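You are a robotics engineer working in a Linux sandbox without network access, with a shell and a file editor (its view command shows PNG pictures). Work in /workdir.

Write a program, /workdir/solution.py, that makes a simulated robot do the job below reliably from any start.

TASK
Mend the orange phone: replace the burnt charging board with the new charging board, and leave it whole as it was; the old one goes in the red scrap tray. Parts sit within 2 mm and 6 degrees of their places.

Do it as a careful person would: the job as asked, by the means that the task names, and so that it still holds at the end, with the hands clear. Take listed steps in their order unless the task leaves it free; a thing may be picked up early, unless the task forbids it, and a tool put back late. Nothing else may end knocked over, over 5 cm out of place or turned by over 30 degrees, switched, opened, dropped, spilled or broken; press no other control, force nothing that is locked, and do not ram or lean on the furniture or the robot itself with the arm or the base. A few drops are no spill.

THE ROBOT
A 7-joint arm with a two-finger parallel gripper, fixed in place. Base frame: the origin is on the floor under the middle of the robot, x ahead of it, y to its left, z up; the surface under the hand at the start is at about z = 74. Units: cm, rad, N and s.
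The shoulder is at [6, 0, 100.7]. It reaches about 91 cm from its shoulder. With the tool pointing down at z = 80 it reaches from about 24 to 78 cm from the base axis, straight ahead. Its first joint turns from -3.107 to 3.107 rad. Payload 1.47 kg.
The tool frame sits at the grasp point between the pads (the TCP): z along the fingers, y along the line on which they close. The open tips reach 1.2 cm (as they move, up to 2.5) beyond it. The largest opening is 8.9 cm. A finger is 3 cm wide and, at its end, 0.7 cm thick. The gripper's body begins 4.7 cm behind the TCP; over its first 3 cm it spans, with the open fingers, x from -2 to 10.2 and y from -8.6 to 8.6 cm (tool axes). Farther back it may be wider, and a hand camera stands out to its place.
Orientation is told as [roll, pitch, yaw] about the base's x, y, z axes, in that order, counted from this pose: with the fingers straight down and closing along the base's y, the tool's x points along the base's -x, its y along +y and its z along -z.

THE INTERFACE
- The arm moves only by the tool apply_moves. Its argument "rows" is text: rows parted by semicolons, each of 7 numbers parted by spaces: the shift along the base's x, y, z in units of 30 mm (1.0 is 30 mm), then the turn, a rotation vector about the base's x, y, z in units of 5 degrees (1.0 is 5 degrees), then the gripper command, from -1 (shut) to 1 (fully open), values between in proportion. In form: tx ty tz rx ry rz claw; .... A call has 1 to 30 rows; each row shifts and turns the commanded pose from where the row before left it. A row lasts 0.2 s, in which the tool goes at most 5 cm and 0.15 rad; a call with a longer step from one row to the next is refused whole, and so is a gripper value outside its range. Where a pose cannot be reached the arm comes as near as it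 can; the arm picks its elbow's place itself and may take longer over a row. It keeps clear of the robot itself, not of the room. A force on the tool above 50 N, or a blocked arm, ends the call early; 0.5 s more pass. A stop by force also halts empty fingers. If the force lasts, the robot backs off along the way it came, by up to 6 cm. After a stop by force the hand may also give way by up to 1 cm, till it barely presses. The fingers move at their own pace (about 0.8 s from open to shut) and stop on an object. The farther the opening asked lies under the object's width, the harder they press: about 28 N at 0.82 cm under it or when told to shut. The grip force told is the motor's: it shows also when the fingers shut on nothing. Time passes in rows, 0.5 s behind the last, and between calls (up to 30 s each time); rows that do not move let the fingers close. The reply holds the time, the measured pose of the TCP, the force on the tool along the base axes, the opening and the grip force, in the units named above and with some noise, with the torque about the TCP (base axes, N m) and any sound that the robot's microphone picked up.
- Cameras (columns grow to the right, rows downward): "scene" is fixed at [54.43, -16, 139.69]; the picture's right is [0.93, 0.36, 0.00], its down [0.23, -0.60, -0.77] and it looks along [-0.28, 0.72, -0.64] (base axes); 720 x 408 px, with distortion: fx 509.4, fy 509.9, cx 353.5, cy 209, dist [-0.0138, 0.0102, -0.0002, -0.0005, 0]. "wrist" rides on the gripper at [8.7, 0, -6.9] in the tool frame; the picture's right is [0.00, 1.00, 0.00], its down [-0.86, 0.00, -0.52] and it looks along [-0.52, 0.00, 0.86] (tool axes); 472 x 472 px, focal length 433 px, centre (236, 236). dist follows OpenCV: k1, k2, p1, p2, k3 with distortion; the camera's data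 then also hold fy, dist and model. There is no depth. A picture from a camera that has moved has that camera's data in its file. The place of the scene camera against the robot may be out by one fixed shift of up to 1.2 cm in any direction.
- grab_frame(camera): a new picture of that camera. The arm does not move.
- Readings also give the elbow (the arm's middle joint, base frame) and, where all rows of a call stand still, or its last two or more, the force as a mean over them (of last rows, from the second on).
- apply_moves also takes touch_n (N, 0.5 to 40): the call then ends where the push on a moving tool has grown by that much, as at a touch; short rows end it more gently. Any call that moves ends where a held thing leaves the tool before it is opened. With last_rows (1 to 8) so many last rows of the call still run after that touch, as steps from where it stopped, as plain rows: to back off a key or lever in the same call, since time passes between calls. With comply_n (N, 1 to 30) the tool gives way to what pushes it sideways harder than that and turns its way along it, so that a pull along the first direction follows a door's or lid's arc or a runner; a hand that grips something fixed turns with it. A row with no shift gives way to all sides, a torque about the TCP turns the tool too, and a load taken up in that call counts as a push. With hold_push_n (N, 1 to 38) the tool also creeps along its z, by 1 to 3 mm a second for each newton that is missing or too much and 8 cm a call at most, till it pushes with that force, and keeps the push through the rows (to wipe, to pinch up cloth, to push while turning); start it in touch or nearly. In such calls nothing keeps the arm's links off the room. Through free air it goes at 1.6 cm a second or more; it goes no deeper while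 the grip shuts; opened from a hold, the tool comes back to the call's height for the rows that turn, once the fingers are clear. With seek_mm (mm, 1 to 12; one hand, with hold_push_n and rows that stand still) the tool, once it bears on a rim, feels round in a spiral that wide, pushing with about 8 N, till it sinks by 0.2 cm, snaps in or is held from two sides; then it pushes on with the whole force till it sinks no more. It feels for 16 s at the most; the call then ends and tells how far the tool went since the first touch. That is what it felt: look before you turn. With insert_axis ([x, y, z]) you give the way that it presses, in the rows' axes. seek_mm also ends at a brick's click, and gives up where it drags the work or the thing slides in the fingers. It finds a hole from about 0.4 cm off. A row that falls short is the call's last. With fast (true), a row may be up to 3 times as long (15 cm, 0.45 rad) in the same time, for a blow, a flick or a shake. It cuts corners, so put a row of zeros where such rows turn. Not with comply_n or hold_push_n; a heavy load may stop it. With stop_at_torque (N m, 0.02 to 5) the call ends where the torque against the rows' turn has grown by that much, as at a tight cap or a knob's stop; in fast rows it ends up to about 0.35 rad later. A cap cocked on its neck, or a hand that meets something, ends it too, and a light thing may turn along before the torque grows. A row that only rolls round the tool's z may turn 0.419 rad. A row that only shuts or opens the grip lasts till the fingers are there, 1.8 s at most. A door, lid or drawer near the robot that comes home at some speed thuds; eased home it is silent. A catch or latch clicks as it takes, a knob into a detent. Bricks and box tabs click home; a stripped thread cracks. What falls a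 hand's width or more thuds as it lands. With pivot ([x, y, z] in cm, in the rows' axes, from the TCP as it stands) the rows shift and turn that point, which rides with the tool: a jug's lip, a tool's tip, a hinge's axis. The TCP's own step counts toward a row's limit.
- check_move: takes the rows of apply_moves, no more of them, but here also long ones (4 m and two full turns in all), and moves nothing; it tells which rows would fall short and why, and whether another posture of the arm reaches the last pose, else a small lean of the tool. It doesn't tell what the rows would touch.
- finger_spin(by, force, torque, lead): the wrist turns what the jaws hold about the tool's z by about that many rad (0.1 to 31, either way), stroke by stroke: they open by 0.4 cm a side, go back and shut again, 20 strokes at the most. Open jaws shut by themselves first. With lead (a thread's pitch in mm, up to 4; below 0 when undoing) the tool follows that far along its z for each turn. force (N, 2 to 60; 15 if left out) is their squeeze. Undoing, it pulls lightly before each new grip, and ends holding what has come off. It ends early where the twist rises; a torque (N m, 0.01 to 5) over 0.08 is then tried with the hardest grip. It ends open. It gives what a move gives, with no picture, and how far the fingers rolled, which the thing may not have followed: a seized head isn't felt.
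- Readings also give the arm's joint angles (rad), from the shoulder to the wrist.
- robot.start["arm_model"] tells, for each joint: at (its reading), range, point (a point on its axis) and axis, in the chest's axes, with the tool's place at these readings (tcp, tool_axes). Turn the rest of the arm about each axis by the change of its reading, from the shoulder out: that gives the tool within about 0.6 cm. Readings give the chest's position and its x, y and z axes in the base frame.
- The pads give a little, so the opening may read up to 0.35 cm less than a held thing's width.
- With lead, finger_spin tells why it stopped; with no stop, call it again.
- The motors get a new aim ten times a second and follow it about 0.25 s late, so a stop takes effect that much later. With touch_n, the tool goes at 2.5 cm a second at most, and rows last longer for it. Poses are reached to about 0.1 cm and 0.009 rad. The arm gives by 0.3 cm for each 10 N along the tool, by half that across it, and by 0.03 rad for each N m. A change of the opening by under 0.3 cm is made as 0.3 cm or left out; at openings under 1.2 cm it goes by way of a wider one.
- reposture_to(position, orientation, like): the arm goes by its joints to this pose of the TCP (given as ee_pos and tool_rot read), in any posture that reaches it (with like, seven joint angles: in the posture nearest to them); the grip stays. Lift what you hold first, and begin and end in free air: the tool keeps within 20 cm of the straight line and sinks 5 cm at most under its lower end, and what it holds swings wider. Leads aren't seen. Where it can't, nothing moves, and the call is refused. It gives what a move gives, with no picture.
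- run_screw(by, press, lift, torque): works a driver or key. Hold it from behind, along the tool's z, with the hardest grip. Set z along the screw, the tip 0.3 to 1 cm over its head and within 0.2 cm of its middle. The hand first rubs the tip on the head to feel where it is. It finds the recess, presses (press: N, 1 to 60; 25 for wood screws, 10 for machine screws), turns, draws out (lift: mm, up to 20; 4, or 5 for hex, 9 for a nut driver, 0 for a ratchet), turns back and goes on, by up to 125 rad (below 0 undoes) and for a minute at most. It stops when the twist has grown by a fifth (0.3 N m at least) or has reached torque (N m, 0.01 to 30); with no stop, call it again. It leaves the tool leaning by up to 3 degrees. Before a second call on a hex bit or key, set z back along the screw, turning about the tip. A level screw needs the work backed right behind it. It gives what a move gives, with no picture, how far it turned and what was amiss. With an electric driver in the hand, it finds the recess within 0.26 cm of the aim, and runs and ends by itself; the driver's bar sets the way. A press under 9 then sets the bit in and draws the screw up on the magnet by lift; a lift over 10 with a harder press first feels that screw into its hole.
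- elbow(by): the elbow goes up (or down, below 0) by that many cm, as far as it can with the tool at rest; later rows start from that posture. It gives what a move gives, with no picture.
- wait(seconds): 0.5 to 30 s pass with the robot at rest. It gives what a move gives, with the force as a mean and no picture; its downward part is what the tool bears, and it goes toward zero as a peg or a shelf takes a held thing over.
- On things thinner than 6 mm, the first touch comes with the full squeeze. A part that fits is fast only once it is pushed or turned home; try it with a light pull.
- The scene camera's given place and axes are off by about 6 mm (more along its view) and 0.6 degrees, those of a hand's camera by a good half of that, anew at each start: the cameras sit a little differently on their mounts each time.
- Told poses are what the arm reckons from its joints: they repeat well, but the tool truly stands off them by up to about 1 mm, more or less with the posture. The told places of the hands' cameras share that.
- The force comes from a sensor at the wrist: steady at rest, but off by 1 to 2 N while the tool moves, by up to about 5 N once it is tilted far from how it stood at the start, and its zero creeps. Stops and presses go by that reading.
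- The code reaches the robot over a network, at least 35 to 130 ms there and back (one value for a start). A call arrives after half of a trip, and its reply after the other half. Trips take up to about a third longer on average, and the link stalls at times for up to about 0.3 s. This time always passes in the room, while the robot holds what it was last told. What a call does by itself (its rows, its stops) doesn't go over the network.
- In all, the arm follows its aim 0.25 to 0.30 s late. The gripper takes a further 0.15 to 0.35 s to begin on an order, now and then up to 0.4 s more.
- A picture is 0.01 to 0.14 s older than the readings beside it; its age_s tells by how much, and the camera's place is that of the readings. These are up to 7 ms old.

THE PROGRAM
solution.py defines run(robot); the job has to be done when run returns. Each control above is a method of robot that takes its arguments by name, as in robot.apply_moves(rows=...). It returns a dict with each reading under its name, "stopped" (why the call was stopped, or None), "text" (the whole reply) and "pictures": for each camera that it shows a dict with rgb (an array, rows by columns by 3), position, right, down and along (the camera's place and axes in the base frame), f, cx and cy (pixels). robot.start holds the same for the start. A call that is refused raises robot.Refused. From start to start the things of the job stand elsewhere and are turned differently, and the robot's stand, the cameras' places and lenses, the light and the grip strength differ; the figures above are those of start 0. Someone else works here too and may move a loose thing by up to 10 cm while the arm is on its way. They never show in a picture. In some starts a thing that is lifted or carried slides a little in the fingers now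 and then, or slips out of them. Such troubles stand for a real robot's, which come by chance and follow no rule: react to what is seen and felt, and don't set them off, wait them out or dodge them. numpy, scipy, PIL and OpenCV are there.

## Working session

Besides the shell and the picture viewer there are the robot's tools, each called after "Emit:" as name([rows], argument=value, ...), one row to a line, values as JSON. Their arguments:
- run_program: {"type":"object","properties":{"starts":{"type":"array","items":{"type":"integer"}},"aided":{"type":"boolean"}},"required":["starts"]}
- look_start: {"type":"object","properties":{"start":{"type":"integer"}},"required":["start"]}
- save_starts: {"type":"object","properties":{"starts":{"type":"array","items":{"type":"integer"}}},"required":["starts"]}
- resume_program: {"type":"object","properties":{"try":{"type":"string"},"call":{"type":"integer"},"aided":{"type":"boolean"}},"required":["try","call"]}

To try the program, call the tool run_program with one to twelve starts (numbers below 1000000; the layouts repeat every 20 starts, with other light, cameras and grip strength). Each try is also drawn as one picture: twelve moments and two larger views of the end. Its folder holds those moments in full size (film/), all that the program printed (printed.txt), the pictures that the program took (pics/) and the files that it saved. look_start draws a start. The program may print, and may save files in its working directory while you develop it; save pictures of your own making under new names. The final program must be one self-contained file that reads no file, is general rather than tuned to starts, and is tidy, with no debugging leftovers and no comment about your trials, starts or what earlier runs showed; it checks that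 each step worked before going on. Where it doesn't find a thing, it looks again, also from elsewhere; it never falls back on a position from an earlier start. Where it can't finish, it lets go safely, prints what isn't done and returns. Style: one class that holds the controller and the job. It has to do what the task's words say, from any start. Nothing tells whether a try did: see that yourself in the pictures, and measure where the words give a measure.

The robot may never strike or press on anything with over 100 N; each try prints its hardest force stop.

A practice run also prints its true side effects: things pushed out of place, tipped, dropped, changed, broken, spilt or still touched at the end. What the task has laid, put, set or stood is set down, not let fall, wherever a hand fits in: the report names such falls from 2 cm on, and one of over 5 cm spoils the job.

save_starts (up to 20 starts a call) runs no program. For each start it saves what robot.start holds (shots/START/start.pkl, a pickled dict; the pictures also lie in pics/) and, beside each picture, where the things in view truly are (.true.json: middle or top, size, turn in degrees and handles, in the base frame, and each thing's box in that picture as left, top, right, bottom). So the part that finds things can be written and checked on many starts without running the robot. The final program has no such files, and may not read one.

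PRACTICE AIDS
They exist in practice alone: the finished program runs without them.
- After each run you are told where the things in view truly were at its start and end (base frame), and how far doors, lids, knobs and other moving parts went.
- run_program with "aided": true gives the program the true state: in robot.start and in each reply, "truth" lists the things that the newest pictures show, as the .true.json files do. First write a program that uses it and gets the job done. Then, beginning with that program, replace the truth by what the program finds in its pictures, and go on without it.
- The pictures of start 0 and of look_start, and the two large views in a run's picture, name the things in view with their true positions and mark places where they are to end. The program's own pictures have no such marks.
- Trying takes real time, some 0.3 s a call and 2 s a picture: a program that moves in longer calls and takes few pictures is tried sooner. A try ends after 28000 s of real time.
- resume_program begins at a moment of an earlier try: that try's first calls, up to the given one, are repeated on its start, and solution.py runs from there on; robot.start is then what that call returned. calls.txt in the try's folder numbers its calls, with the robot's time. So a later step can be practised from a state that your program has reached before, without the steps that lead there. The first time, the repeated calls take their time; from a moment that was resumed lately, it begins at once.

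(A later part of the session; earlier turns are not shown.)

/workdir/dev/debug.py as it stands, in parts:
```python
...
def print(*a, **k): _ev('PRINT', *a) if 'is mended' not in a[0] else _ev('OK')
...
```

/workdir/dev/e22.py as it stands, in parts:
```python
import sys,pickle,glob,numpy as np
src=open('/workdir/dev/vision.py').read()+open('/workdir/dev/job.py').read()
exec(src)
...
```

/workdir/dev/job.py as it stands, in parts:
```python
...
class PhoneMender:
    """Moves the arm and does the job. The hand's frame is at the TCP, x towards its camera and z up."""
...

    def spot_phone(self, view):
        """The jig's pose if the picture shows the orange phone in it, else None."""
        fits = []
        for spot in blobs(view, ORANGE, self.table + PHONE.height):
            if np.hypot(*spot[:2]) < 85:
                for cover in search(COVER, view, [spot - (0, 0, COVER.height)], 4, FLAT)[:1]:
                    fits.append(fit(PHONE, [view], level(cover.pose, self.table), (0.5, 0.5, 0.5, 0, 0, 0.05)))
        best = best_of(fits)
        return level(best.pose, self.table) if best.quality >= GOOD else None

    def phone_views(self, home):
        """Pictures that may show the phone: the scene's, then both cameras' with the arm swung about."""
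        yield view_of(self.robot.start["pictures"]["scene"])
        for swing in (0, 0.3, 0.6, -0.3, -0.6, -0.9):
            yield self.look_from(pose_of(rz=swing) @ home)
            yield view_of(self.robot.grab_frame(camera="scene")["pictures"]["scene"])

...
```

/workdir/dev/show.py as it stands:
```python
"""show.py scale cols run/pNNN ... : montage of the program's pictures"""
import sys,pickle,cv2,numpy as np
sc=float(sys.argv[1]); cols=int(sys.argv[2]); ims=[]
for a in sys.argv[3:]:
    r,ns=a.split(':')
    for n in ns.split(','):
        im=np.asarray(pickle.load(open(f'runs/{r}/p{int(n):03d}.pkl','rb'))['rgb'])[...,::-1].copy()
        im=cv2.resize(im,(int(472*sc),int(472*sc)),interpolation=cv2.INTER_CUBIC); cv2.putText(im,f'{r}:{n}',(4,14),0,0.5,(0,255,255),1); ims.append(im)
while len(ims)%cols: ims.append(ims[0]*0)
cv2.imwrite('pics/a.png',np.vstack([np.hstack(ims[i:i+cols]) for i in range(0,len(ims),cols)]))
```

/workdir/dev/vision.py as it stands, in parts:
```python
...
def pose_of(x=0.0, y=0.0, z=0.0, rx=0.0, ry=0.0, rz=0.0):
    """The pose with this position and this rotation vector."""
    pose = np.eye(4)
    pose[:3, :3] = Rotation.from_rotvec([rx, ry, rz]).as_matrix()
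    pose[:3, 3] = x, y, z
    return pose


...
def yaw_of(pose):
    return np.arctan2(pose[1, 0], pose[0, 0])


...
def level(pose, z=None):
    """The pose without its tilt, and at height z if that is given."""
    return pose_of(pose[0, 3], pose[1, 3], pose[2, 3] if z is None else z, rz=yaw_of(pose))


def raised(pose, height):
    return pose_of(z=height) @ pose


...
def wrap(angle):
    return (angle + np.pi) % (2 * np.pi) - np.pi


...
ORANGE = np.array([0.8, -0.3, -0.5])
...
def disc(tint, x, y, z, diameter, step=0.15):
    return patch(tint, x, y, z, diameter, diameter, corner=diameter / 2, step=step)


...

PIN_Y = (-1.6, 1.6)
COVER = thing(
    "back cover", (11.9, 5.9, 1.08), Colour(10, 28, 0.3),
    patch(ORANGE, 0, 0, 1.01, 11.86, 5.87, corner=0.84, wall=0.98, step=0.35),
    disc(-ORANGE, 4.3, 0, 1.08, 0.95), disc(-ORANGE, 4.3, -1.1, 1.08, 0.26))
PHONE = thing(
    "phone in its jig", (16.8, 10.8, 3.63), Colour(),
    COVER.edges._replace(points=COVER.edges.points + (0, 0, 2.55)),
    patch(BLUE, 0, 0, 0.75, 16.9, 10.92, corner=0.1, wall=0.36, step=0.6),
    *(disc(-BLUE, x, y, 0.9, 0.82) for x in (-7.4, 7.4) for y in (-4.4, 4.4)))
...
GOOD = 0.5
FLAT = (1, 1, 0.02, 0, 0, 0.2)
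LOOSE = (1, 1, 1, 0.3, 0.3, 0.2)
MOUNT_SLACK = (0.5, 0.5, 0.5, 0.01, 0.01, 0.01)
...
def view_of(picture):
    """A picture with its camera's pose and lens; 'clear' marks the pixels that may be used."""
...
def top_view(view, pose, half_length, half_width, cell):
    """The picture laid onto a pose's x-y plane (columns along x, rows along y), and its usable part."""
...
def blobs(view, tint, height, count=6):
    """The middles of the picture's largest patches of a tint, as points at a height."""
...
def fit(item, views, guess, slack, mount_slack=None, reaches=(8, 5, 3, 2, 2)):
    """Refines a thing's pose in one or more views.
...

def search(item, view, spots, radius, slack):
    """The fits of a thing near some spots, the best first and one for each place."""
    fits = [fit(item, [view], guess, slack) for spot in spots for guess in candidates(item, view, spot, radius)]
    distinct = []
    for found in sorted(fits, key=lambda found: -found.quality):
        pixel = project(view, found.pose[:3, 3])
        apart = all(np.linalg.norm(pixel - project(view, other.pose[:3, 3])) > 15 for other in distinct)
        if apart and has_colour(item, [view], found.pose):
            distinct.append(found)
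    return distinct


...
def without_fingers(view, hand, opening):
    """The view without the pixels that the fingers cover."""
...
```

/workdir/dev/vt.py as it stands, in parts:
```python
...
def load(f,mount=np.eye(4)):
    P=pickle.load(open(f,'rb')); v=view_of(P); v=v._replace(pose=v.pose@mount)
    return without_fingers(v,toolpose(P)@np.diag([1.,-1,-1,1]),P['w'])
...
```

View /workdir/pics/a.png

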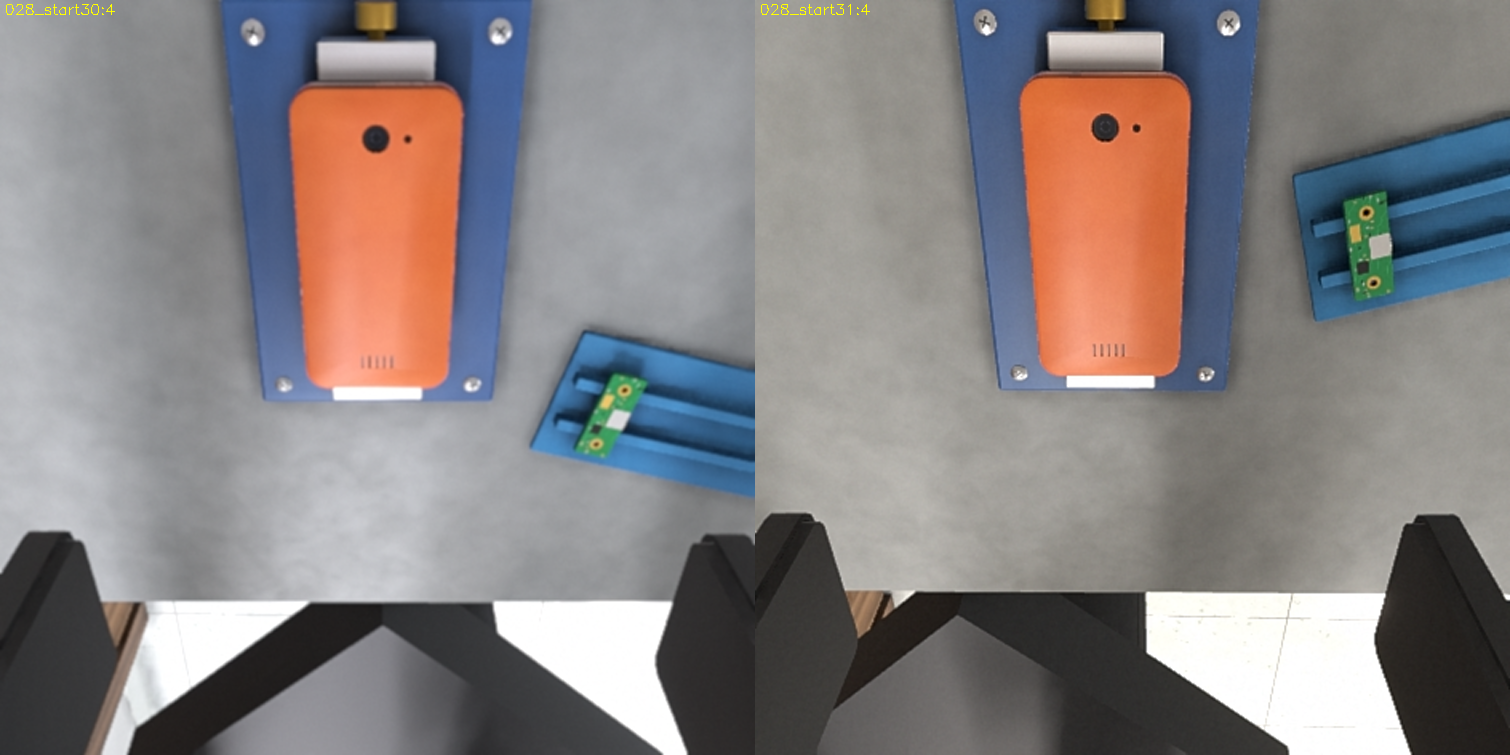

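```bash
cd /workdir && cp dev/job.py dev/job_v3.py && cp dev/vision.py dev/vision_v3.py && python3 - <<'EOF'
s=open('dev/job.py').read()
old=s[s.index("    def spot_phone(self, view):"):s.index("    def phone_views(self, home):")]
new='''    def spot_phone(self, view):
        """The jig's pose if the picture shows the orange phone in it, else None."""
        fits = []
        for spot in blobs(view, ORANGE, self.table + PHONE.height):
            if np.hypot(*spot[:2]) < 85:
                for cover in search(COVER, view, [spot - (0, 0, COVER.height)], 4, UPRIGHT)[:1]:
                    fits.append(fit(PHONE, [view], raised(cover.pose, -2.55), UPRIGHT))
        jig, quality = best_of(fits)
        if quality < GOOD:
            return None
        return level(min((jig, jig @ pose_of(rz=np.pi)), key=lambda pose: orange_at_lens(view, pose)), self.table)

'''
s=s.replace(old,new); open('dev/job.py','w').write(s)
s=open('dev/vision.py').read()
s=s.replace("LOOSE = (1, 1, 1,","UPRIGHT = (1, 1, 0.5, 0, 0, 0.2)\nLOOSE = (1, 1, 1,")
s=s.replace('''def search(item, view''','''def orange_at_lens(view, jig):
    """How orange the picture is where the phone's dark lens would be."""
    return (top_view(view, jig @ pose_of(LENS_X, 0, PHONE.height), 0.5, 0.5, 0.1)[0] @ ORANGE).mean()


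def search(item, view''')
s=s.replace("PIN_Y = (-1.6, 1.6)\n","PIN_Y = (-1.6, 1.6)\nLENS_X = 4.3\n").replace("disc(-ORANGE, 4.3, 0, 1.08, 0.95), disc(-ORANGE, 4.3, -1.1","disc(-ORANGE, LENS_X, 0, 1.08, 0.95), disc(-ORANGE, LENS_X, -1.1")
open('dev/vision.py','w').write(s)
EOF
cat > dev/e23.py <<'EOF'
import sys,pickle,glob,json,re,numpy as np
from multiprocessing import Pool
src=open('/workdir/dev/vision.py').read()+open('/workdir/dev/job.py').read()
exec(src)
def hand_of(P):
    pose=pose_of(*P['ee_pos']); pose[:3,:3]=Rotation.from_euler('xyz',P['tool_rot']).as_matrix()*(-1,-1,1); return pose
_best=best_of
def one(a):
    global best_of
    q=[]
    def best_of(f):
        r=_best(f); q.append(r); return r
    j=PhoneMender.__new__(PhoneMender); j.table=74.0
    if a[0]=='s':
        S=pickle.load(open(f'shots/{a[1]}/start.pkl','rb')); v=view_of(S['pictures']['scene'])
        T=json.load(open(glob.glob(f'shots/{a[1]}/**/*scene*.true.json',recursive=True)[0])); T=T if isinstance(T,list) else T.get('things',T)
    else:
        P=pickle.load(open(a[1],'rb')); v=without_fingers(view_of(P),hand_of(P),P['w']); T=P['truth'] or []
    r=j.spot_phone(v)
    c=[t for t in T if 'orange back cover' in t['name']]
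    if r is None: return a,'NONE',round(q[-1].quality,2)
    p=q[-1].pose
    o=sorted([orange_at_lens(v,p),orange_at_lens(v,p@pose_of(rz=np.pi))])
    return a,round(q[-1].quality,2),'z %.2f'%p[2,3],np.round(o),(r[:2,3]-c[0]['centre'][:2]).round(2) if c else None,round(np.degrees(wrap(yaw_of(r)-np.radians(c[0]['yaw']+90)))) if c else None
jobs=[('s',k) for k in range(20)]
for d in sorted(glob.glob('runs/0[12]*')):
    try: L=open(d+'/log.txt').read()
    except: continue
    m=re.search(r'^(\d+) PIC survey',L,re.M)
    if m and int(d[5:8])>=18: jobs.append(('w',f'{d}/p{int(m.group(1)):03d}.pkl'))
with Pool(4) as p:
    for r in p.imap(one,jobs): print(*r)
EOF
nproc; time python3 dev/e23.py
```

```text
2
('s', 0) 0.84 z 73.58 [51. 90.] [-1.28 -0.23] -1
('s', 1) 0.87 z 73.95 [50. 71.] [-0.6   0.17] 0
('s', 2) 0.87 z 73.96 [ 56. 101.] [1.16 0.06] 0
('s', 3) 0.94 z 73.69 [41. 77.] [-0.11  0.08] 0
('s', 4) 0.72 z 73.56 [ 79. 106.] [ 0.91 -0.48] 0
('s', 5) 0.86 z 73.74 [ 55. 105.] [ 0.46 -0.87] -1
('s', 6) 0.79 z 74.29 [53. 90.] [-0.13  0.37] 0
('s', 7) 0.82 z 73.50 [51. 87.] [0.04 0.29] 0
('s', 8) 0.74 z 73.54 [73. 94.] [0.9  0.85] 0
('s', 9) 0.95 z 73.08 [42. 66.] [-0.39  0.51] 0
('s', 10) 0.79 z 73.88 [67. 89.] [-3.11  0.79] 0
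('s', 11) 0.94 z 73.69 [ 63. 107.] [0.21 0.97] 0
('s', 12) 0.74 z 74.24 [44. 77.] [ 0.8  -0.34] 0
('s', 13) 0.97 z 74.05 [36. 64.] [0.26 1.39] 1
('s', 14) 0.94 z 73.04 [49. 88.] [ 0.77 -0.16] 0
('s', 15) 0.81 z 73.36 [64. 92.] [-0.27 -0.9 ] 0
('s', 16) 0.77 z 73.92 [63. 82.] [-0.27  0.12] 0
('s', 17) 0.81 z 74.40 [ 53. 100.] [0.41 0.5 ] 0
('s', 18) 0.91 z 73.93 [52. 88.] [ 0.3  -0.61] 0
('s', 19) 0.76 z 73.56 [ 76. 102.] [-1.06  0.57] 0
('w', 'runs/019_start10/p004.pkl') 1.0 z 74.00 [34. 87.] [-0.26  0.18] 0
('w', 'runs/019_start11/p004.pkl') 0.95 z 74.27 [37. 85.] [0.36 0.33] 0
('w', 'runs/019_start12/p004.pkl') 0.94 z 74.35 [35. 71.] [-0.02  0.83] 0
('w', 'runs/019_start13/p004.pkl') 0.93 z 73.29 [26. 60.] [-0.51  0.21] 0
('w', 'runs/019_start14/p004.pkl') 0.95 z 73.71 [36. 74.] [ 0.06 -0.28] 0
('w', 'runs/019_start6/p003.pkl') 0.95 z 74.02 [33. 72.] [-0.07  0.12] 0
('w', 'runs/019_start8/p004.pkl') 0.95 z 73.59 [38. 59.] [-0.78  0.4 ] 0
('w', 'runs/019_start9/p004.pkl') 0.95 z 74.06 [24. 59.] [0.49 0.05] 0
('w', 'runs/020_start14/p004.pkl') 0.97 z 73.72 [37. 75.] [ 0.03 -0.29] 0
('w', 'runs/020_start6/p003.pkl') 0.95 z 74.02 [33. 72.] [-0.07  0.12] 0
('w', 'runs/021_start14/p004.pkl') 0.95 z 73.66 [36. 75.] [-0.01 -0.33] 0
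('w', 'runs/021_start15/p004.pkl') 1.0 z 74.53 [ 39. 103.] [ 0.04 -0.01] 0
('w', 'runs/021_start16/p003.pkl') 1.0 z 73.60 [40. 97.] [0.   0.25] 0
('w', 'runs/022_start14/p004.pkl') 0.95 z 73.71 [36. 74.] [ 0.03 -0.28] 0
('w', 'runs/022_start15/p004.pkl') 1.0 z 74.49 [ 39. 102.] [ 0.01 -0.02] 0
('w', 'runs/022_start16/p003.pkl') 0.97 z 73.62 [39. 97.] [0.   0.26] 0
('w', 'runs/022_start17/p004.pkl') 1.0 z 73.82 [33. 65.] [-0.17  0.13] 0
('w', 'runs/022_start18/p004.pkl') 1.0 z 73.59 [39. 88.] [ 0.07 -0.09] 0
('w', 'runs/022_start19/p003.pkl') 1.0 z 73.73 [33. 79.] [ 0.14 -0.1 ] 0
('w', 'runs/023_start20/p004.pkl') 0.94 z 73.82 [26. 61.] [-0.36  0.19] 0
('w', 'runs/023_start21/p004.pkl') 0.95 z 74.27 [37. 79.] [-0.4   0.16] 0
('w', 'runs/023_start22/p004.pkl') 0.97 z 73.95 [34. 70.] [-0.12 -0.25] 0
('w', 'runs/023_start23/p003.pkl') 0.95 z 73.70 [19. 54.] [-0.44 -0.18] 0
('w', 'runs/023_start24/p004.pkl') 0.94 z 73.06 [ 47. 101.] [-0.59 -0.44] 0
('w', 'runs/023_start25/p004.pkl') 1.0 z 74.44 [33. 73.] [-0.3   0.03] 0
('w', 'runs/027_start27/p003.pkl') 0.97 z 73.87 [38. 82.] [-0.03 -0.55] 0
('w', 'runs/027_start28/p003.pkl') 0.94 z 74.13 [29. 65.] [0.51 0.38] 0
('w', 'runs/027_start32/p003.pkl') 1.0 z 74.05 [27. 64.] [ 0.15 -0.5 ] 0
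('w', 'runs/027_start39/p004.pkl') 0.94 z 74.13 [30. 64.] [-0.01 -0.23] 0
('w', 'runs/028_start20/p004.pkl') 0.96 z 73.80 [27. 64.] [-0.37  0.2 ] 0
('w', 'runs/028_start21/p004.pkl') 1.0 z 74.25 [37. 79.] [-0.41  0.15] 0
('w', 'runs/028_start23/p003.pkl') 0.95 z 73.70 [19. 54.] [-0.44 -0.18] 0
('w', 'runs/028_start24/p004.pkl') 0.94 z 73.07 [ 47. 101.] [-0.58 -0.43] 0
('w', 'runs/028_start26/p003.pkl') 0.95 z 73.05 [ 40. 101.] [-0.01 -0.11] 0
('w', 'runs/028_start29/p003.pkl') 1.0 z 73.97 [23. 53.] [ 0.3  -0.16] 0
('w', 'runs/028_start30/p004.pkl') 0.93 z 74.39 [41. 82.] [ 0.33 -0.09] 0
('w', 'runs/028_start31/p004.pkl') 0.96 z 73.90 [39. 82.] [-0.11  0.09] 0
real	0m18.682s
user	0m36.083s
sys	0m0.252s
```

```bash
cd /workdir && grep -l DRAG runs/*/log.txt; grep -E "EVENT|LOCATED" runs/028_start21/log.txt | sed -n 1,60p | cut -c1-190; echo; grep -E "EVENT|LOCATED" runs/028_start23/log.txt | sed -n 1,40p | cut -c1-190
```

```text
runs/028_start21/log.txt
runs/028_start23/log.txt
   LOCATED back cover rel [0.01 0.04 2.55] [46.98 4.03 76.54] yaw 0.2 tilt 0.0 err [-0.02  0.03 -0.02] dyaw 0.2 true tilt 0
   LOCATED back cover rel [-0.92 11.77  0.  ] [46.01 15.75 73.99] yaw 0.2 tilt 0.0 err [0.01 0.05 0.03] dyaw 0.2 true tilt 0
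   LOCATED inner frame rel [-0.04  0.04  2.55] [46.93 4.03 76.54] yaw 0.2 tilt 0.0 err [-0.07  0.03  0.01] dyaw 0.2 true tilt 0
EVENT FAKEMOVE inner frame 2.5
   LOCATED inner frame rel [-13.99  11.29   0.  ] [32.94 15.24 73.99] yaw 0.2 tilt 0.0 err [-0.06  0.04 -0.04] dyaw 0.2 true tilt 0
   LOCATED loudspeaker rel [-4.63  0.03  2.97] [42.34 4.00 76.96] yaw -0.1 tilt 0.0 err [-0.06  0.   -0.06] dyaw -0.1 true tilt 0
   LOCATED loudspeaker rel [-11.23   0.13   0.  ] [35.74 4.09 73.99] yaw 0.6 tilt 0.0 err [-0.06  0.09 -0.03] dyaw 0.6 true tilt 0
   LOCATED burnt charging board rel [-4.63  0.06  2.65] [42.34 4.04 76.64] yaw -0.1 tilt 0.0 err [-0.06  0.04  0.  ] dyaw -0.1 true tilt 0
   LOCATED scrap tray rel [ 4.56 26.99  0.  ] [51.45 31.00 73.99] yaw 3.2 tilt 0.0 err [-0.05 -0.    0.04] dyaw 0.2 true tilt 0
   LOCATED burnt charging board rel [ 4.43 27.11  0.5 ] [51.31 31.12 74.49] yaw -177.2 tilt 0.0 err [0.01 0.02 0.05] dyaw -0.2 true tilt 0
   LOCATED scrap tray rel [ 4.58 27.01  0.  ] [51.46 31.01 73.99] yaw -176.8 tilt 0.0 err [-0.04  0.01  0.04] dyaw 0.2 true tilt 0
   LOCATED new charging board rel [-2.86 -9.61  1.1 ] [44.14 -5.63 75.09] yaw 109.2 tilt 0.0 err [ 0.04 -0.03 -0.05] dyaw 0.2 true tilt 0
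EVENT 146 INJECT new charging board [-3.2 -7.7]
   LOCATED new charging board rel [-2.94 -8.76  1.1 ] [44.05 -4.78 75.09] yaw 97.9 tilt 0.0 err [ 0.05  0.02 -0.05] dyaw -0.1 true tilt 0
   LOCATED new charging board rel [-4.63  0.    2.65] [42.34 3.97 76.64] yaw 0.3 tilt 0.0 err [-0.06 -0.03  0.  ] dyaw 0.3 true tilt 0
   LOCATED loudspeaker rel [-11.22   0.13   0.  ] [35.75 4.08 73.99] yaw 0.5 tilt 0.0 err [-0.05  0.08 -0.03] dyaw 0.5 true tilt 0
   LOCATED loudspeaker rel [-4.64  0.02  2.97] [42.33 3.99 76.96] yaw 0.4 tilt 0.0 err [-0.07 -0.01 -0.06] dyaw 0.4 true tilt 0
EVENT FAKEMOVE inner frame 1.9
   LOCATED inner frame rel [-14.02  11.27   0.  ] [32.91 15.22 73.99] yaw 0.1 tilt 0.0 err [-0.09  0.02 -0.04] dyaw 0.1 true tilt 0
   LOCATED inner frame rel [-0.04  0.01  2.55] [46.93 4.00 76.54] yaw 0.3 tilt 0.0 err [-0.07 -0.    0.01] dyaw 0.3 true tilt 0
   LOCATED back cover rel [-0.96 11.76  0.  ] [45.97 15.74 73.99] yaw 0.3 tilt 0.0 err [-0.03  0.04  0.03] dyaw 0.3 true tilt 0
EVENT 287 INJECT back cover [-0.1  1.1]
   LOCATED back cover rel [-0.01  4.9   1.81] [46.95 8.89 75.80] yaw 7.0 tilt 36.5 err [0.01 0.   0.03] dyaw 0.0 true tilt 36
EVENT 302 TILTED back cover 36 [-0.   4.9  1.8]
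EVENT 302 DRAG back cover 0.0
   LOCATED back cover rel [-0.02  4.85  1.81] [46.94 8.84 75.81] yaw 6.4 tilt 36.5 err [-0.    0.06  0.04] dyaw 0.4 true tilt 36
EVENT 311 TILTED back cover 36 [-0.   4.8  1.8]
EVENT 311 DRAG back cover 1.6
EVENT 318 MOVED orange back cover ([46.9, 9.1, 76.2], -84.0, 36) -> ([46.4, 8.8, 76.2], -88.0, 36)
   LOCATED back cover rel [-0.48  4.45  1.77] [46.47 8.44 75.76] yaw 2.6 tilt 36.4 err [ 0.06 -0.04 -0.  ] dyaw 0.6 true tilt 36
EVENT 320 TILTED back cover 36 [-0.5  4.5  1.8]
EVENT 320 DRAG back cover 0.0
   LOCATED back cover rel [-0.53  4.37  1.77] [46.43 8.36 75.76] yaw 2.1 tilt 36.6 err [ 0.01 -0.02 -0.  ] dyaw 0.1 true tilt 36
EVENT 329 TILTED back cover 36 [-0.5  4.4  1.8]
EVENT 329 DRAG back cover 1.6
   LOCATED back cover rel [-0.62  4.31  1.77] [46.34 8.30 75.77] yaw 1.5 tilt 36.6 err [0.03 0.02 0.  ] dyaw 0.5 true tilt 36
EVENT 338 TILTED back cover 36 [-0.6  4.3  1.8]
EVENT 338 DRAG back cover 3.1
EVENT 345 MOVED orange back cover ([46.3, 8.6, 76.2], -89.0, 36) -> ([46.2, 8.0, 76.4], -83.0, 36)
   LOCATED back cover rel [-0.74  3.71  1.96] [46.22 7.70 75.95] yaw 5.9 tilt 36.5 err [ 0.    0.02 -0.01] dyaw -1.1 true tilt 36
EVENT 347 TILTED back cover 36 [-0.7  3.7  2. ]
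EVENT 347 DRAG back cover 0.0
   LOCATED back cover rel [-0.73  3.7   1.95] [46.23 7.68 75.94] yaw 5.9 tilt 36.5 err [ 0.01  0.   -0.02] dyaw -1.1 true tilt 36
EVENT 356 TILTED back cover 36 [-0.7  3.7  2. ]
EVENT 356 DRAG back cover 1.6
   LOCATED back cover rel [-0.76  3.71  1.93] [46.20 7.70 75.93] yaw 6.0 tilt 36.5 err [-0.02  0.02 -0.04] dyaw -1.0 true tilt 36
EVENT 365 TILTED back cover 36 [-0.8  3.7  1.9]
EVENT 365 DRAG back cover 3.1
EVENT 370 STOP withdraw<drag<drag None [46.27, 5.23, 81.64] stopped in row 2: the held thing left th
   LOCATED back cover rel [-0.76  3.72  1.95] [46.20 7.70 75.94] yaw 6.0 tilt 36.6 err [-0.02  0.03 -0.03] dyaw -1.0 true tilt 36
EVENT 375 TILTED back cover 36 [-0.8  3.7  1.9]
EVENT 375 DRAG back cover 4.7
   LOCATED back cover rel [-0.32  3.58  1.95] [46.64 7.56 75.94] yaw 5.1 tilt 35.2 err [ 0.02 -0.02 -0.02] dyaw -0.9 true tilt 35
EVENT 384 TILTED back cover 35 [-0.3  3.6  1.9]
EVENT 384 DRAG back cover 6.3
   LOCATED back cover rel [-0.26  3.66  1.94] [46.70 7.65 75.94] yaw 5.6 tilt 36.5 err [-0.01 -0.03 -0.03] dyaw -1.4 true tilt 36
EVENT 393 TILTED back cover 36 [-0.3  3.7  1.9]
EVENT 393 DRAG back cover 7.9
   LOCATED back cover rel [-0.43  3.6   1.94] [46.53 7.58 75.93] yaw 5.2 tilt 35.7 err [ 0.01 -0.   -0.03] dyaw -0.8 true tilt 35
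EVENT 402 TILTED back cover 35 [-0.4  3.6  1.9]

   LOCATED back cover rel [-0.   -0.02  2.55] [30.32 43.17 76.48] yaw 45.3 tilt 0.0 err [-0.08  0.07 -0.08] dyaw 0.3 true tilt 0
   LOCATED back cover rel [-1.26 11.57  0.  ] [21.20 50.44 73.93] yaw 45.2 tilt 0.0 err [-0.1   0.04 -0.03] dyaw 0.2 true tilt 0
   LOCATED inner frame rel [-0.05 -0.01  2.55] [30.28 43.14 76.48] yaw 45.4 tilt 0.0 err [-0.12  0.04 -0.05] dyaw 0.4 true tilt 0
EVENT 52 INJECT inner frame [-4.5  3.5]
   LOCATED inner frame rel [-2.11  5.31  1.28] [25.05 45.43 75.22] yaw 42.8 tilt 27.7 err [-0.19 -0.01 -0.07] dyaw -0.2 true tilt 28
EVENT 67 TILTED inner frame 28 [-2.1  5.3  1.3]
EVENT 73 GRASP inner frame turn -0 shift -0.0 lean 28 BLOCKED
   LOCATED inner frame rel [-2.08  5.33  1.3 ] [25.06 45.47 75.23] yaw 42.7 tilt 27.7 err [-0.19  0.02 -0.06] dyaw -0.3 true tilt 28
EVENT 80 TILTED inner frame 28 [-2.1  5.3  1.3]
EVENT 86 GRASP inner frame turn -0 shift 3.5 lean 28 BLOCKED
   LOCATED inner frame rel [-2.1   5.33  1.3 ] [25.04 45.45 75.23] yaw 42.7 tilt 27.6 err [-0.21  0.   -0.06] dyaw -0.3 true tilt 28
EVENT 93 TILTED inner frame 28 [-2.1  5.3  1.3]
EVENT 99 GRASP inner frame turn -0 shift -3.5 lean 28 BLOCKED
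   LOCATED inner frame rel [-2.1   5.31  1.34] [25.06 45.44 75.27] yaw 42.8 tilt 27.7 err [-0.19 -0.01 -0.02] dyaw -0.2 true tilt 28
EVENT 106 TILTED inner frame 28 [-2.1  5.3  1.3]
EVENT 106 DRAG inner frame 0.0
   LOCATED inner frame rel [-2.12  5.11  1.27] [25.18 45.28 75.20] yaw 45.1 tilt 27.7 err [-0.17  0.03 -0.09] dyaw 0.1 true tilt 28
EVENT 116 TILTED inner frame 28 [-2.1  5.1  1.3]
EVENT 116 DRAG inner frame 1.6
   LOCATED inner frame rel [-2.54  5.16  1.3 ] [24.85 45.02 75.24] yaw 46.1 tilt 27.8 err [-0.2  -0.03 -0.05] dyaw 0.1 true tilt 28
EVENT 125 TILTED inner frame 28 [-2.5  5.2  1.3]
EVENT 125 DRAG inner frame 3.1
   LOCATED inner frame rel [-2.52  5.13  1.29] [24.89 45.00 75.22] yaw 45.2 tilt 27.6 err [-0.16  0.06 -0.07] dyaw 0.2 true tilt 28
EVENT 134 TILTED inner frame 28 [-2.5  5.1  1.3]
EVENT 134 DRAG inner frame 4.7
   LOCATED inner frame rel [-2.34  5.15  1.24] [25.00 45.15 75.18] yaw 45.0 tilt 27.6 err [-0.15  0.1  -0.11] dyaw -0.0 true tilt 28
EVENT 143 TILTED inner frame 28 [-2.3  5.1  1.2]
EVENT 143 DRAG inner frame 6.3
   LOCATED inner frame rel [-2.38  5.11  1.22] [25.00 45.09 75.15] yaw 45.1 tilt 27.4 err [-0.15  0.04 -0.14] dyaw 0.1 true tilt 28
EVENT 153 TILTED inner frame 28 [-2.4  5.1  1.2]
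EVENT 153 DRAG inner frame 7.9
   LOCATED inner frame rel [-2.78  5.1   1.28] [24.73 44.80 75.22] yaw 46.0 tilt 27.7 err [-0.13 -0.05 -0.07] dyaw -0.0 true tilt 28
EVENT 162 TILTED inner frame 28 [-2.8  5.1  1.3]
EVENT 162 DRAG inner frame 9.4
   LOCATED inner frame rel [-2.82  5.11  1.28] [24.69 44.78 75.21] yaw 45.2 tilt 27.6 err [-0.16  0.03 -0.08] dyaw 0.2 true tilt 28
EVENT 172 TILTED inner frame 28 [-2.8  5.1  1.3]
EVENT 172 DRAG inner frame 11.0
   LOCATED inner frame rel [-2.62  5.14  1.24] [24.81 44.94 75.17] yaw 45.1 tilt 27.4 err [-0.24 -0.01 -0.12] dyaw 0.1 true tilt 28
EVENT 181 TILTED inner frame 28 [-2.6  5.1  1.2]
EVENT 181 DRAG inner frame 12.6
```

```bash
cd /workdir && sed -n '/^29[0-9] /,/^31[2-9] /p' runs/028_start21/log.txt | cut -c1-170 | head -50; echo; sed -n '/^9[0-9] /,/^11[2-9] /p' runs/028_start23/log.txt | cut -c1-170 | head -50
```

```text
290 t438 withdraw<let_go [46.86, 5.11, 82.07] tip 80.36 F [0.3, 0.1, -0.3] w 7.49 ff 0.1 q7 0.2  
291 t440 travel<measure<locate<locate [46.85, 5.09, 87.14] tip 85.93 F [-0.1, 0.0, -0.2] w 8.89 ff 0.1 q7 -0.9  
292 PIC measure<locate<locate
        TRUE orange back cover [46.9, 9.2, 76.2] -83.0 36 [74.0, 78.4]
293 t442 travel<measure<locate<locate [46.82, 5.11, 87.14] tip 85.93 F [0.3, 0.0, 0.0] w 8.89 ff 0.1 q7 0.1  
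294 PIC measure<locate<locate
   fit best_of<recognise<measure<locate<locate back cover: [46.85 4.39 77.60] yaw -0.1 tilt 20.4 q 0.24 
   fit best_of<recognise<measure<locate<locate back cover: [46.99 4.38 77.23] yaw 179.7 tilt 13.3 q 0.24 
295 t446 travel<measure<locate<locate [46.88, 5.1, 87.15] tip 85.94 F [0.2, 0.1, 0.1] w 8.89 ff 0.0 q7 -1.6  
296 PIC measure<locate<locate
   fit best_of<recognise<measure<locate<locate back cover: [46.83 4.73 78.16] yaw 5.8 tilt 23.7 q 0.21 
   fit best_of<recognise<measure<locate<locate back cover: [46.83 4.76 78.17] yaw -173.6 tilt 23.6 q 0.22 
297 t449 travel<sightings<locate<locate [48.86, 5.08, 90.95] tip 89.74 F [0.2, 0.1, -0.3] w 8.89 ff 0.1 q7 0.1  
298 PIC sightings<locate<locate
   search back cover: [46.93 8.88 75.77] yaw 6.9 tilt 36.0 q 0.90
   search back cover: [49.11 6.57 73.73] yaw -89.9 tilt 16.1 q 0.33
   search back cover: [45.94 7.76 74.47] yaw -17.7 tilt 13.6 q 0.15
299 t452 travel<measure<locate<locate [46.89, 8.83, 84.31] tip 83.10 F [0.2, 0.0, 0.0] w 8.89 ff 0.0 q7 -0.9  
300 PIC measure<locate<locate
301 t454 travel<measure<locate<locate [47.0, 8.78, 84.35] tip 83.14 F [0.0, 0.2, 0.0] w 8.89 ff 0.0 q7 0.1  
302 PIC measure<locate<locate
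   fit best_of<recognise<measure<locate<locate back cover: [46.95 8.89 75.80] yaw 7.0 tilt 36.5 q 0.98 
   fit best_of<recognise<measure<locate<locate back cover: [46.95 8.89 75.80] yaw -173.0 tilt 36.3 q 0.78 
   LOCATED back cover rel [-0.01  4.9   1.81] [46.95 8.89 75.80] yaw 7.0 tilt 36.5 err [0.01 0.   0.03] dyaw 0.0 true tilt 36
EVENT 302 TILTED back cover 36 [-0.   4.9  1.8]
EVENT 302 DRAG back cover 0.0
303 t456 travel<drag<drag [46.82, 9.44, 81.98] tip 79.48 F [0.4, -0.1, -0.2] w 1.3 ff 0.0 q7 0.1  
304 t458 descend<drag<drag [46.88, 9.47, 80.0] tip 77.50 F [-0.2, 0.2, 0.5] w 1.22 ff 0.1 q7 0.2  TOUCH
305 t464 drag<drag [46.66, 12.31, 77.89] tip 75.39 F [0.3, 0.0, 1.7] w 1.22 ff 0.1 q7 0.3  
306 t465 set_fingers<withdraw<drag<drag [46.66, 12.31, 77.88] tip 75.38 F [0.7, 0.2, 1.8] w 1.22 ff 0.1 q7 0.3  
307 t466 withdraw<drag<drag [46.58, 12.3, 81.94] tip 79.44 F [-0.1, 0.1, -0.1] w 1.3 ff 0.0 q7 0.2  
308 t468 travel<measure<locate<locate [47.04, 8.84, 84.39] tip 83.17 F [0.0, -0.1, -0.2] w 8.86 ff 0.1 q7 -0.9  
309 PIC measure<locate<locate
        TRUE orange back cover [46.9, 9.1, 76.2] -84.0 36 [74.0, 78.4]
310 t471 travel<measure<locate<locate [46.95, 8.83, 84.37] tip 83.15 F [0.0, -0.1, -0.2] w 8.86 ff 0.1 q7 0.1  
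311 PIC measure<locate<locate
   fit best_of<recognise<measure<locate<locate back cover: [46.94 8.84 75.81] yaw 6.4 tilt 36.5 q 0.98 
   fit best_of<recognise<measure<locate<locate back cover: [46.94 8.84 75.80] yaw -173.7 tilt 36.3 q 0.78 
   LOCATED back cover rel [-0.02  4.85  1.81] [46.94 8.84 75.81] yaw 6.4 tilt 36.5 err [-0.    0.06  0.04] dyaw 0.4 true tilt 36
EVENT 311 TILTED back cover 36 [-0.   4.8  1.8]
EVENT 311 DRAG back cover 1.6
312 t474 travel<drag<drag [46.81, 9.52, 81.91] tip 79.41 F [-0.1, 0.0, 0.0] w 1.22 ff 0.0 q7 1.7  

90 t147 travel<measure<locate<locate [25.21, 45.55, 83.84] tip 82.63 F [-0.2, -0.1, 0.0] w 8.88 ff 0.1 q7 -0.5  
91 PIC measure<locate<locate
92 t149 travel<measure<locate<locate [25.17, 45.6, 83.74] tip 82.53 F [-0.2, 0.1, -0.1] w 8.88 ff 0.1 q7 0.5  
93 PIC measure<locate<locate
   fit best_of<recognise<measure<locate<locate inner frame: [25.04 45.45 75.23] yaw 42.7 tilt 27.6 q 0.92 
   fit best_of<recognise<measure<locate<locate inner frame: [25.14 45.57 75.33] yaw -137.9 tilt 27.3 q 0.35 
   LOCATED inner frame rel [-2.1   5.33  1.3 ] [25.04 45.45 75.23] yaw 42.7 tilt 27.6 err [-0.21  0.   -0.06] dyaw -0.3 true tilt 28
EVENT 93 TILTED inner frame 28 [-2.1  5.3  1.3]
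94 t152 travel<free_spot [23.32, 50.27, 100.99] tip 99.78 F [-0.2, -0.1, -0.1] w 8.88 ff 0.0 q7 0.5  
95 PIC free_spot
96 t154 travel<straddle<straddle [26.62, 49.18, 83.84] tip 81.99 F [0.6, 0.0, 2.2] w 7.01 ff 0.1 q7 0.8  
97 t157 descend<straddle<straddle [26.61, 49.15, 79.43] tip 77.58 F [0.5, 0.0, 2.2] w 7.01 ff 0.1 q7 0.9  
98 t160 descend<straddle<straddle [26.61, 49.2, 78.59] tip 76.74 F [0.7, 0.0, 2.3] w 7.01 ff 0.1 q7 0.9  
99 t162 descend<straddle<straddle [26.66, 49.1, 78.4] tip 76.55 F [1.0, -0.4, 3.5] w 7.01 ff 0.0 q7 0.9  TOUCH
EVENT 99 GRASP inner frame turn -0 shift -3.5 lean 28 BLOCKED
100 t163 set_fingers<withdraw [26.57, 49.15, 78.46] tip 76.61 F [0.3, 0.5, 4.0] w 7.01 ff 0.0 q7 0.9  
101 t164 withdraw [26.36, 49.46, 83.78] tip 81.93 F [0.6, 0.0, 2.0] w 7.01 ff 0.1 q7 0.8  
102 t166 travel<measure<locate<locate [26.36, 49.5, 84.2] tip 82.99 F [0.6, -0.1, 2.0] w 8.88 ff 0.1 q7 0.8  
103 t169 travel<measure<locate<locate [25.08, 45.46, 83.67] tip 82.46 F [0.0, 0.2, 0.1] w 8.88 ff 0.1 q7 -0.5  
104 PIC measure<locate<locate
        TRUE orange back cover [21.5, 50.3, 74.5] -45.0 0 [74.0, 75.1]
105 t171 travel<measure<locate<locate [25.16, 45.51, 83.77] tip 82.56 F [-0.3, 0.0, 0.0] w 8.88 ff 0.1 q7 0.5  
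106 PIC measure<locate<locate
   fit best_of<recognise<measure<locate<locate inner frame: [25.06 45.44 75.27] yaw 42.8 tilt 27.7 q 0.89 
   fit best_of<recognise<measure<locate<locate inner frame: [25.21 45.64 75.48] yaw -138.1 tilt 27.0 q 0.37 
   LOCATED inner frame rel [-2.1   5.31  1.34] [25.06 45.44 75.27] yaw 42.8 tilt 27.7 err [-0.19 -0.01 -0.02] dyaw -0.2 true tilt 28
EVENT 106 TILTED inner frame 28 [-2.1  5.3  1.3]
EVENT 106 DRAG inner frame 0.0
107 t177 travel<drag<drag [24.93, 45.75, 81.98] tip 79.48 F [-0.3, 0.1, 0.1] w 1.27 ff 0.1 q7 -2.5  
108 t180 descend<drag<drag [24.93, 45.73, 79.25] tip 76.75 F [-0.1, -0.1, 0.0] w 1.27 ff 0.0 q7 -2.4  
109 t181 descend<drag<drag [24.92, 45.83, 79.17] tip 76.67 F [-0.1, 0.1, 0.1] w 1.27 ff 0.2 q7 -2.4  TOUCH
110 t187 drag<drag [22.87, 48.02, 77.55] tip 75.05 F [-0.3, -0.2, 0.7] w 1.27 ff 0.1 q7 -2.4  
111 t188 set_fingers<withdraw<drag<drag [22.89, 48.03, 77.56] tip 75.06 F [-0.2, 0.1, 0.0] w 1.27 ff 0.0 q7 -2.4  
112 t189 withdraw<drag<drag [22.84, 48.03, 81.99] tip 79.49 F [-0.1, 0.1, -0.3] w 1.27 ff 0.0 q7 -2.4  
```

```bash
cd /workdir && for f in runs/0[12]*/log.txt; do awk -v F=$f '/held thing left/ && !/EVENT/ {print F, substr($0,1,110); n=1; next} n==1 && /LOCATED/ {print "      ", substr($0,1,140); n=0}' $f; done | cut -c1-200; echo; grep -h TILTED runs/0[12]*/log.txt | awk '{$2="";print}' | sort | uniq -c | sort -k4 | awk '{print}' | grep -v "cover 3[56]\|frame 2[78]" | head -40
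```

```text
runs/019_start14/log.txt 83 t121 travel<scrap [18.29, 61.67, 80.46] tip 78.03 F [0.3, 0.4, 0.2] w 3.68 ff 0.1 q7 -2.3  stopped in row 2
runs/020_start14/log.txt 140 t216 set_fingers<pick<scrap [30.81, 36.41, 79.47] tip 77.05 F [-0.5, -0.2, 1.5] w 3.72 ff 0.2 q7 0.3  stop
          LOCATED burnt charging board rel [-4.53  0.02  2.83] [30.69 36.35 76.79] yaw 42.7 tilt 3.7 err [-0.01 -0.06  0.15] dyaw -1.3 true tilt 0
runs/021_start15/log.txt 193 t300 lift<lift [19.24, 34.19, 77.84] tip 75.52 F [-0.1, 0.0, -0.3] w 4.64 ff 0.1 q7 0.5  stopped in row 6:
          LOCATED inner frame rel [-14.29  11.54   0.  ] [19.20 34.11 73.98] yaw 45.1 tilt 0.0 err [-0.1  -0.09 -0.05] dyaw 0.1 true tilt 0
runs/022_start14/log.txt 131 t220 travel<set_down [26.6, 28.74, 80.72] tip 78.44 F [-0.2, -0.1, 0.5] w 4.96 ff 0.1 q7 0.1  stopped in r
          LOCATED back cover rel [-7.94  0.76  2.2 ] [27.76 34.47 76.19] yaw 52.5 tilt 21.7 err [ 0.06 -0.05 -0.01] dyaw 3.5 true tilt 22
runs/022_start14/log.txt 326 t541 travel<set_down<lay_in_tray [20.12, 57.53, 80.66] tip 78.23 F [-0.4, 0.1, -0.3] w 3.68 ff 0.0 q7 -1.6
          LOCATED burnt charging board rel [ 2.76 19.64  0.  ] [22.11 55.43 73.98] yaw 118.4 tilt 0.0 err [ 0.01 -0.07 -0.06] dyaw -0.6 true tilt 0
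runs/022_start16/log.txt 74 t122 travel<set_down<lay_aside [35.52, 4.01, 80.84] tip 78.38 F [0.3, 0.2, -0.6] w 3.27 ff 0.1 q7 0.2  stop
          LOCATED loudspeaker rel [-11.82   0.2    0.  ] [35.12 4.17 74.00] yaw 88.0 tilt 0.0 err [-0.08 -0.03 -0.02] dyaw 0.0 true tilt 0
runs/022_start19/log.txt 76 t120 descend<set_down<lay_aside [18.94, 38.82, 78.56] tip 76.10 F [0.0, 0.2, -0.3] w 3.28 ff 0.1 q7 0.6  st
          LOCATED loudspeaker rel [-11.15   0.06   0.  ] [18.92 38.77 73.98] yaw 45.1 tilt 0.0 err [ 0.02 -0.03 -0.04] dyaw 0.1 true tilt 0
runs/023_start20/log.txt 144 t219 travel<set_down<lay_aside [33.57, 31.94, 80.76] tip 78.30 F [0.1, 0.2, -0.1] w 3.28 ff 0.1 q7 -0.1  s
          LOCATED loudspeaker rel [-12.46  -1.18   0.  ] [33.05 29.84 73.96] yaw 60.3 tilt 0.0 err [-0.05 -0.16 -0.06] dyaw 0.3 true tilt 0
runs/027_start32/log.txt 77 t124 travel<set_down<turn_over<turn_over<flip [34.36, 4.0, 80.3] tip 77.84 F [0.3, 0.3, 0.1] w 3.27 ff 0.0 
          LOCATED loudspeaker rel [-10.92   0.05   0.  ] [36.12 4.03 74.03] yaw 48.5 tilt 0.0 err [0.02 0.03 0.01] dyaw -0.5 true tilt 0
runs/027_start39/log.txt 125 t222 travel<turn_over<turn_over [17.64, 34.65, 80.77] tip 78.30 F [-0.1, -0.4, -0.2] w 3.04 ff 0.0 q7 -0.6
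          LOCATED loudspeaker rel [-15.46  -3.49   0.  ] [18.42 33.22 74.00] yaw -56.9 tilt 0.0 err [ 0.02  0.02 -0.02] dyaw 0.1 true tilt 0
runs/028_start21/log.txt 370 t591 withdraw<drag<drag [46.27, 5.23, 81.64] tip 79.14 F [0.3, -0.4, -0.4] w 1.01 ff 0.1 q7 0.1  stopped i
          LOCATED back cover rel [-0.76  3.72  1.95] [46.20 7.70 75.94] yaw 6.0 tilt 36.6 err [-0.02  0.03 -0.03] dyaw -1.0 true tilt 36
runs/028_start24/log.txt 135 t212 set_fingers [28.44, 35.58, 79.35] tip 76.87 F [-0.7, 0.2, -0.1] w 2.92 ff 0.2 q7 0.4  stopped in row 
          LOCATED loudspeaker rel [-6.92  0.63  2.49] [28.51 35.11 76.47] yaw 35.1 tilt 0.0 err [-0.09 -0.09 -0.05] dyaw 0.1 true tilt 3
runs/028_start24/log.txt 266 t443 travel<set_down<lay_in_tray<flip [30.44, 36.48, 80.05] tip 77.62 F [-0.3, 0.0, -0.2] w 3.68 ff 0.1 q7
          LOCATED burnt charging board rel [-4.61  0.    2.65] [30.59 36.29 76.62] yaw 43.9 tilt 0.0 err [-0.11 -0.11 -0.02] dyaw -0.1 true tilt 0
runs/028_start30/log.txt 1363 t1790 travel<set_down<put_on_pins<flip [45.06, 43.15, 80.09] tip 77.66 F [-0.6, -0.5, -0.6] w 3.67 ff 0.0
          LOCATED new charging board rel [-9.79  5.33  0.  ] [44.65 42.75 74.01] yaw -137.4 tilt 0.0 err [ 0.15  0.05 -0.03] dyaw -0.4 true tilt 0
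runs/028_start30/log.txt 1854 t2422 travel<line_up<put_on_pins<flip [44.21, 45.45, 80.07] tip 77.63 F [-0.1, -0.3, 0.1] w 3.55 ff 0.1 q
          LOCATED new charging board rel [-11.94   3.61   0.  ] [44.96 45.49 74.01] yaw -68.5 tilt 0.0 err [ 0.06  0.09 -0.03] dyaw -0.5 true tilt 

      1 EVENT  TILTED back cover 18 [-0.4 3.3 2.5]
      1 EVENT  TILTED back cover 22 [-7.9 0.8 2.2]
      1 EVENT  TILTED back cover 33 [-0. 3.5 2. ]
      1 EVENT  TILTED back cover 34 [-0.1 3.6 1.9]
      2 EVENT  TILTED back cover 34 [-0.1 3.6 2. ]
      1 EVENT  TILTED back cover 7 [-0.4 8.4 0.4]
      3 EVENT  TILTED back cover 8 [-1.1 7.6 0.5]
      1 EVENT  TILTED burnt charging board 16 [-3.6 6.1 0.7]
      1 EVENT  TILTED burnt charging board 17 [-5. 5.8 0.7]
      1 EVENT  TILTED inner frame 10 [-6.9 6. 1. ]
      1 EVENT  TILTED inner frame 10 [-6.9 6. 1.1]
      1 EVENT  TILTED inner frame 29 [-2.7 4.8 1.3]
      1 EVENT  TILTED inner frame 29 [-2.7 4.8 1.4]
      1 EVENT  TILTED inner frame 29 [-3. 4.8 1.4]
      1 EVENT  TILTED inner frame 29 [-3.1 4.8 1.3]
      3 EVENT  TILTED inner frame 29 [-3.1 4.8 1.4]
      1 EVENT  TILTED inner frame 4 [-2.5 1.8 3.1]
      1 EVENT  TILTED inner frame 4 [-4.3 10.9 1. ]
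      1 EVENT  TILTED inner frame 6 [-10.9 10.5 0.6]
      2 EVENT  TILTED inner frame 9 [-4.5 -6.3 0.5]
      1 EVENT  TILTED inner frame 9 [-8.1 6.2 0.9]
      1 EVENT  TILTED loudspeaker 14 [-9.6 3.5 0.5]
      1 EVENT  TILTED loudspeaker 180 [-14.4 -0.1 0. ]
      1 EVENT  TILTED loudspeaker 180 [-14.5 0.1 0. ]
      1 EVENT  TILTED loudspeaker 180 [-14.5 0.2 0. ]
      1 EVENT  TILTED loudspeaker 180 [-15.1 4.2 0. ]
      1 EVENT  TILTED loudspeaker 180 [-15.2 4.4 0. ]
      1 EVENT  TILTED loudspeaker 180 [-15.5 0.1 0. ]
      1 EVENT  TILTED loudspeaker 180 [-15.5 0.4 0. ]
      1 EVENT  TILTED loudspeaker 21 [-6. -0.1 2.7]
      1 EVENT  TILTED loudspeaker 22 [-5.9 -0.1 2.7]
      1 EVENT  TILTED loudspeaker 22 [-6. -0.1 2.7]
      1 EVENT  TILTED loudspeaker 23 [-4.9 -0.1 4. ]
      1 EVENT  TILTED loudspeaker 23 [-5.9 -0.1 2.8]
      1 EVENT  TILTED loudspeaker 6 [-6.6 0.1 2.6]
      1 EVENT  TILTED new charging board 165 [-15.7 -4.4 0.3]
      1 EVENT  TILTED new charging board 18 [-12.3 -0.1 0.3]
      1 EVENT  TILTED new charging board 180 [ 4. -8.5 0. ]
      1 EVENT  TILTED new charging board 180 [-15.3 -4.9 0. ]
      1 EVENT  TILTED new charging board 180 [-15.4 -4.6 0. ]
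```

```bash
cd /workdir && python3 - <<'EOF'
import pickle
S=pickle.load(open('shots/0/start.pkl','rb'))
for j in S['arm_model']['joints']: print(j)
EOF
cat shots/0/pics/*scene.true.json | head -c 3000; ls runs/028_start21 | grep -v pkl
```

```text
{"time_s": 0.0, "things": [{"name": "new charging board", "centre": [54.0, 29.5, 75.3], "size": [4.6, 1.7, 0.3], "yaw": 39.0, "tilt": 0, "foot_top_z": [75.1, 75.4], "box": [437, 353, 470, 371]}, {"name": "inner frame", "centre": [41.0, 39.6, 77.0], "size": [5.6, 11.6, 0.9], "yaw": -45.0, "tilt": 0, "foot_top_z": [76.6, 77.5]}, {"name": "orange back cover", "centre": [41.0, 39.6, 77.1], "size": [5.9, 11.9, 1.1], "yaw": -45.0, "tilt": 0, "foot_top_z": [76.6, 77.6], "box": [353, 258, 430, 305]}, {"name": "mend scrap", "top": [25.1, 61.9, 74.4], "size": [10.4, 7.4], "yaw": -42.0}, {"name": "phone leaflet", "centre": [54.8, 56.6, 87.3], "size": [42.0, 19.3, 26.5], "yaw": -48.0, "tilt": 0, "foot_top_z": [74.0, 100.5], "box": [395, 64, 656, 356]}, {"name": "red scrap tray", "centre": [25.1, 61.9, 75.2], "size": [11.0, 8.0, 2.5], "yaw": -42.0, "tilt": 0, "foot_top_z": [74.0, 76.5], "box": [323, 167, 379, 214]}, {"name": "ribbed parts rest", "centre": [57.8, 24.8, 74.5], "size": [17.0, 7.0, 1.1], "yaw": -51.0, "tilt": 0, "foot_top_z": [74.0, 75.1], "box": [424, 346, 508, 421]}]}calls.txt
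film
film.png
log.txt
pics
printed.txt
solution.pyTraceback (most recent call last):
  File "<stdin>", line 3, in <module>
KeyError: 'joints'
```

```bash
cd /workdir && python3 - <<'EOF'
import pickle
S=pickle.load(open('shots/0/start.pkl','rb'))
print(S['arm_model'])
EOF
sed -n 296,305p runs/028_start21/calls.txt | cut -c1-150; python3 dev/show.py 1.5 2 028_start21:300,302 028_start23:104,106
```

```text
{'at': [0.93288, -0.16476, 0.00576, 2.12407, 0.00122, 1.18211, -2.20365], 'range': [[-3.05433, 3.05433], [-2.02458, 2.05949], [-3.05433, 3.05433], [-0.05236, 3.15905], [-3.05433, 3.05433], [-1.65806, 3.10669], [-3.05433, 3.05433]], 'point': [[6.0, 0.0, 0.0], [6.0, 0.0, 0.0], [3.14, -3.86, 28.9], [6.2, 0.32, 29.76], [26.67, 28.25, 23.96], [26.67, 28.25, 23.96], [31.16, 34.38, 14.26]], 'axis': [[0.0, 0.0, 1.0], [-0.8033, 0.5956, 0.0], [-0.0977, -0.1317, 0.9865], [-0.8067, 0.591, -0.0009], [0.5472, 0.7463, -0.3788], [-0.8064, 0.5914, 0.0002], [-0.0001, 0.0002, -1.0]], 'slides': [False, False, False, False, False, False, False], 'tcp': [31.16, 34.39, -0.72], 'tool_axes': [[-1.0, 0.0, 0.0001], [0.0, 1.0, 0.0002], [-0.0001, 0.0002, -1.0]]}
296 445.6 s grab_frame
297 449.0 s apply_moves
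298 449.0 s grab_frame
299 452.0 s apply_moves
300 452.1 s grab_frame
301 454.2 s apply_moves
302 454.3 s grab_frame
303 455.8 s apply_moves
304 458.2 s apply_moves
305 464.0 s apply_moves
```

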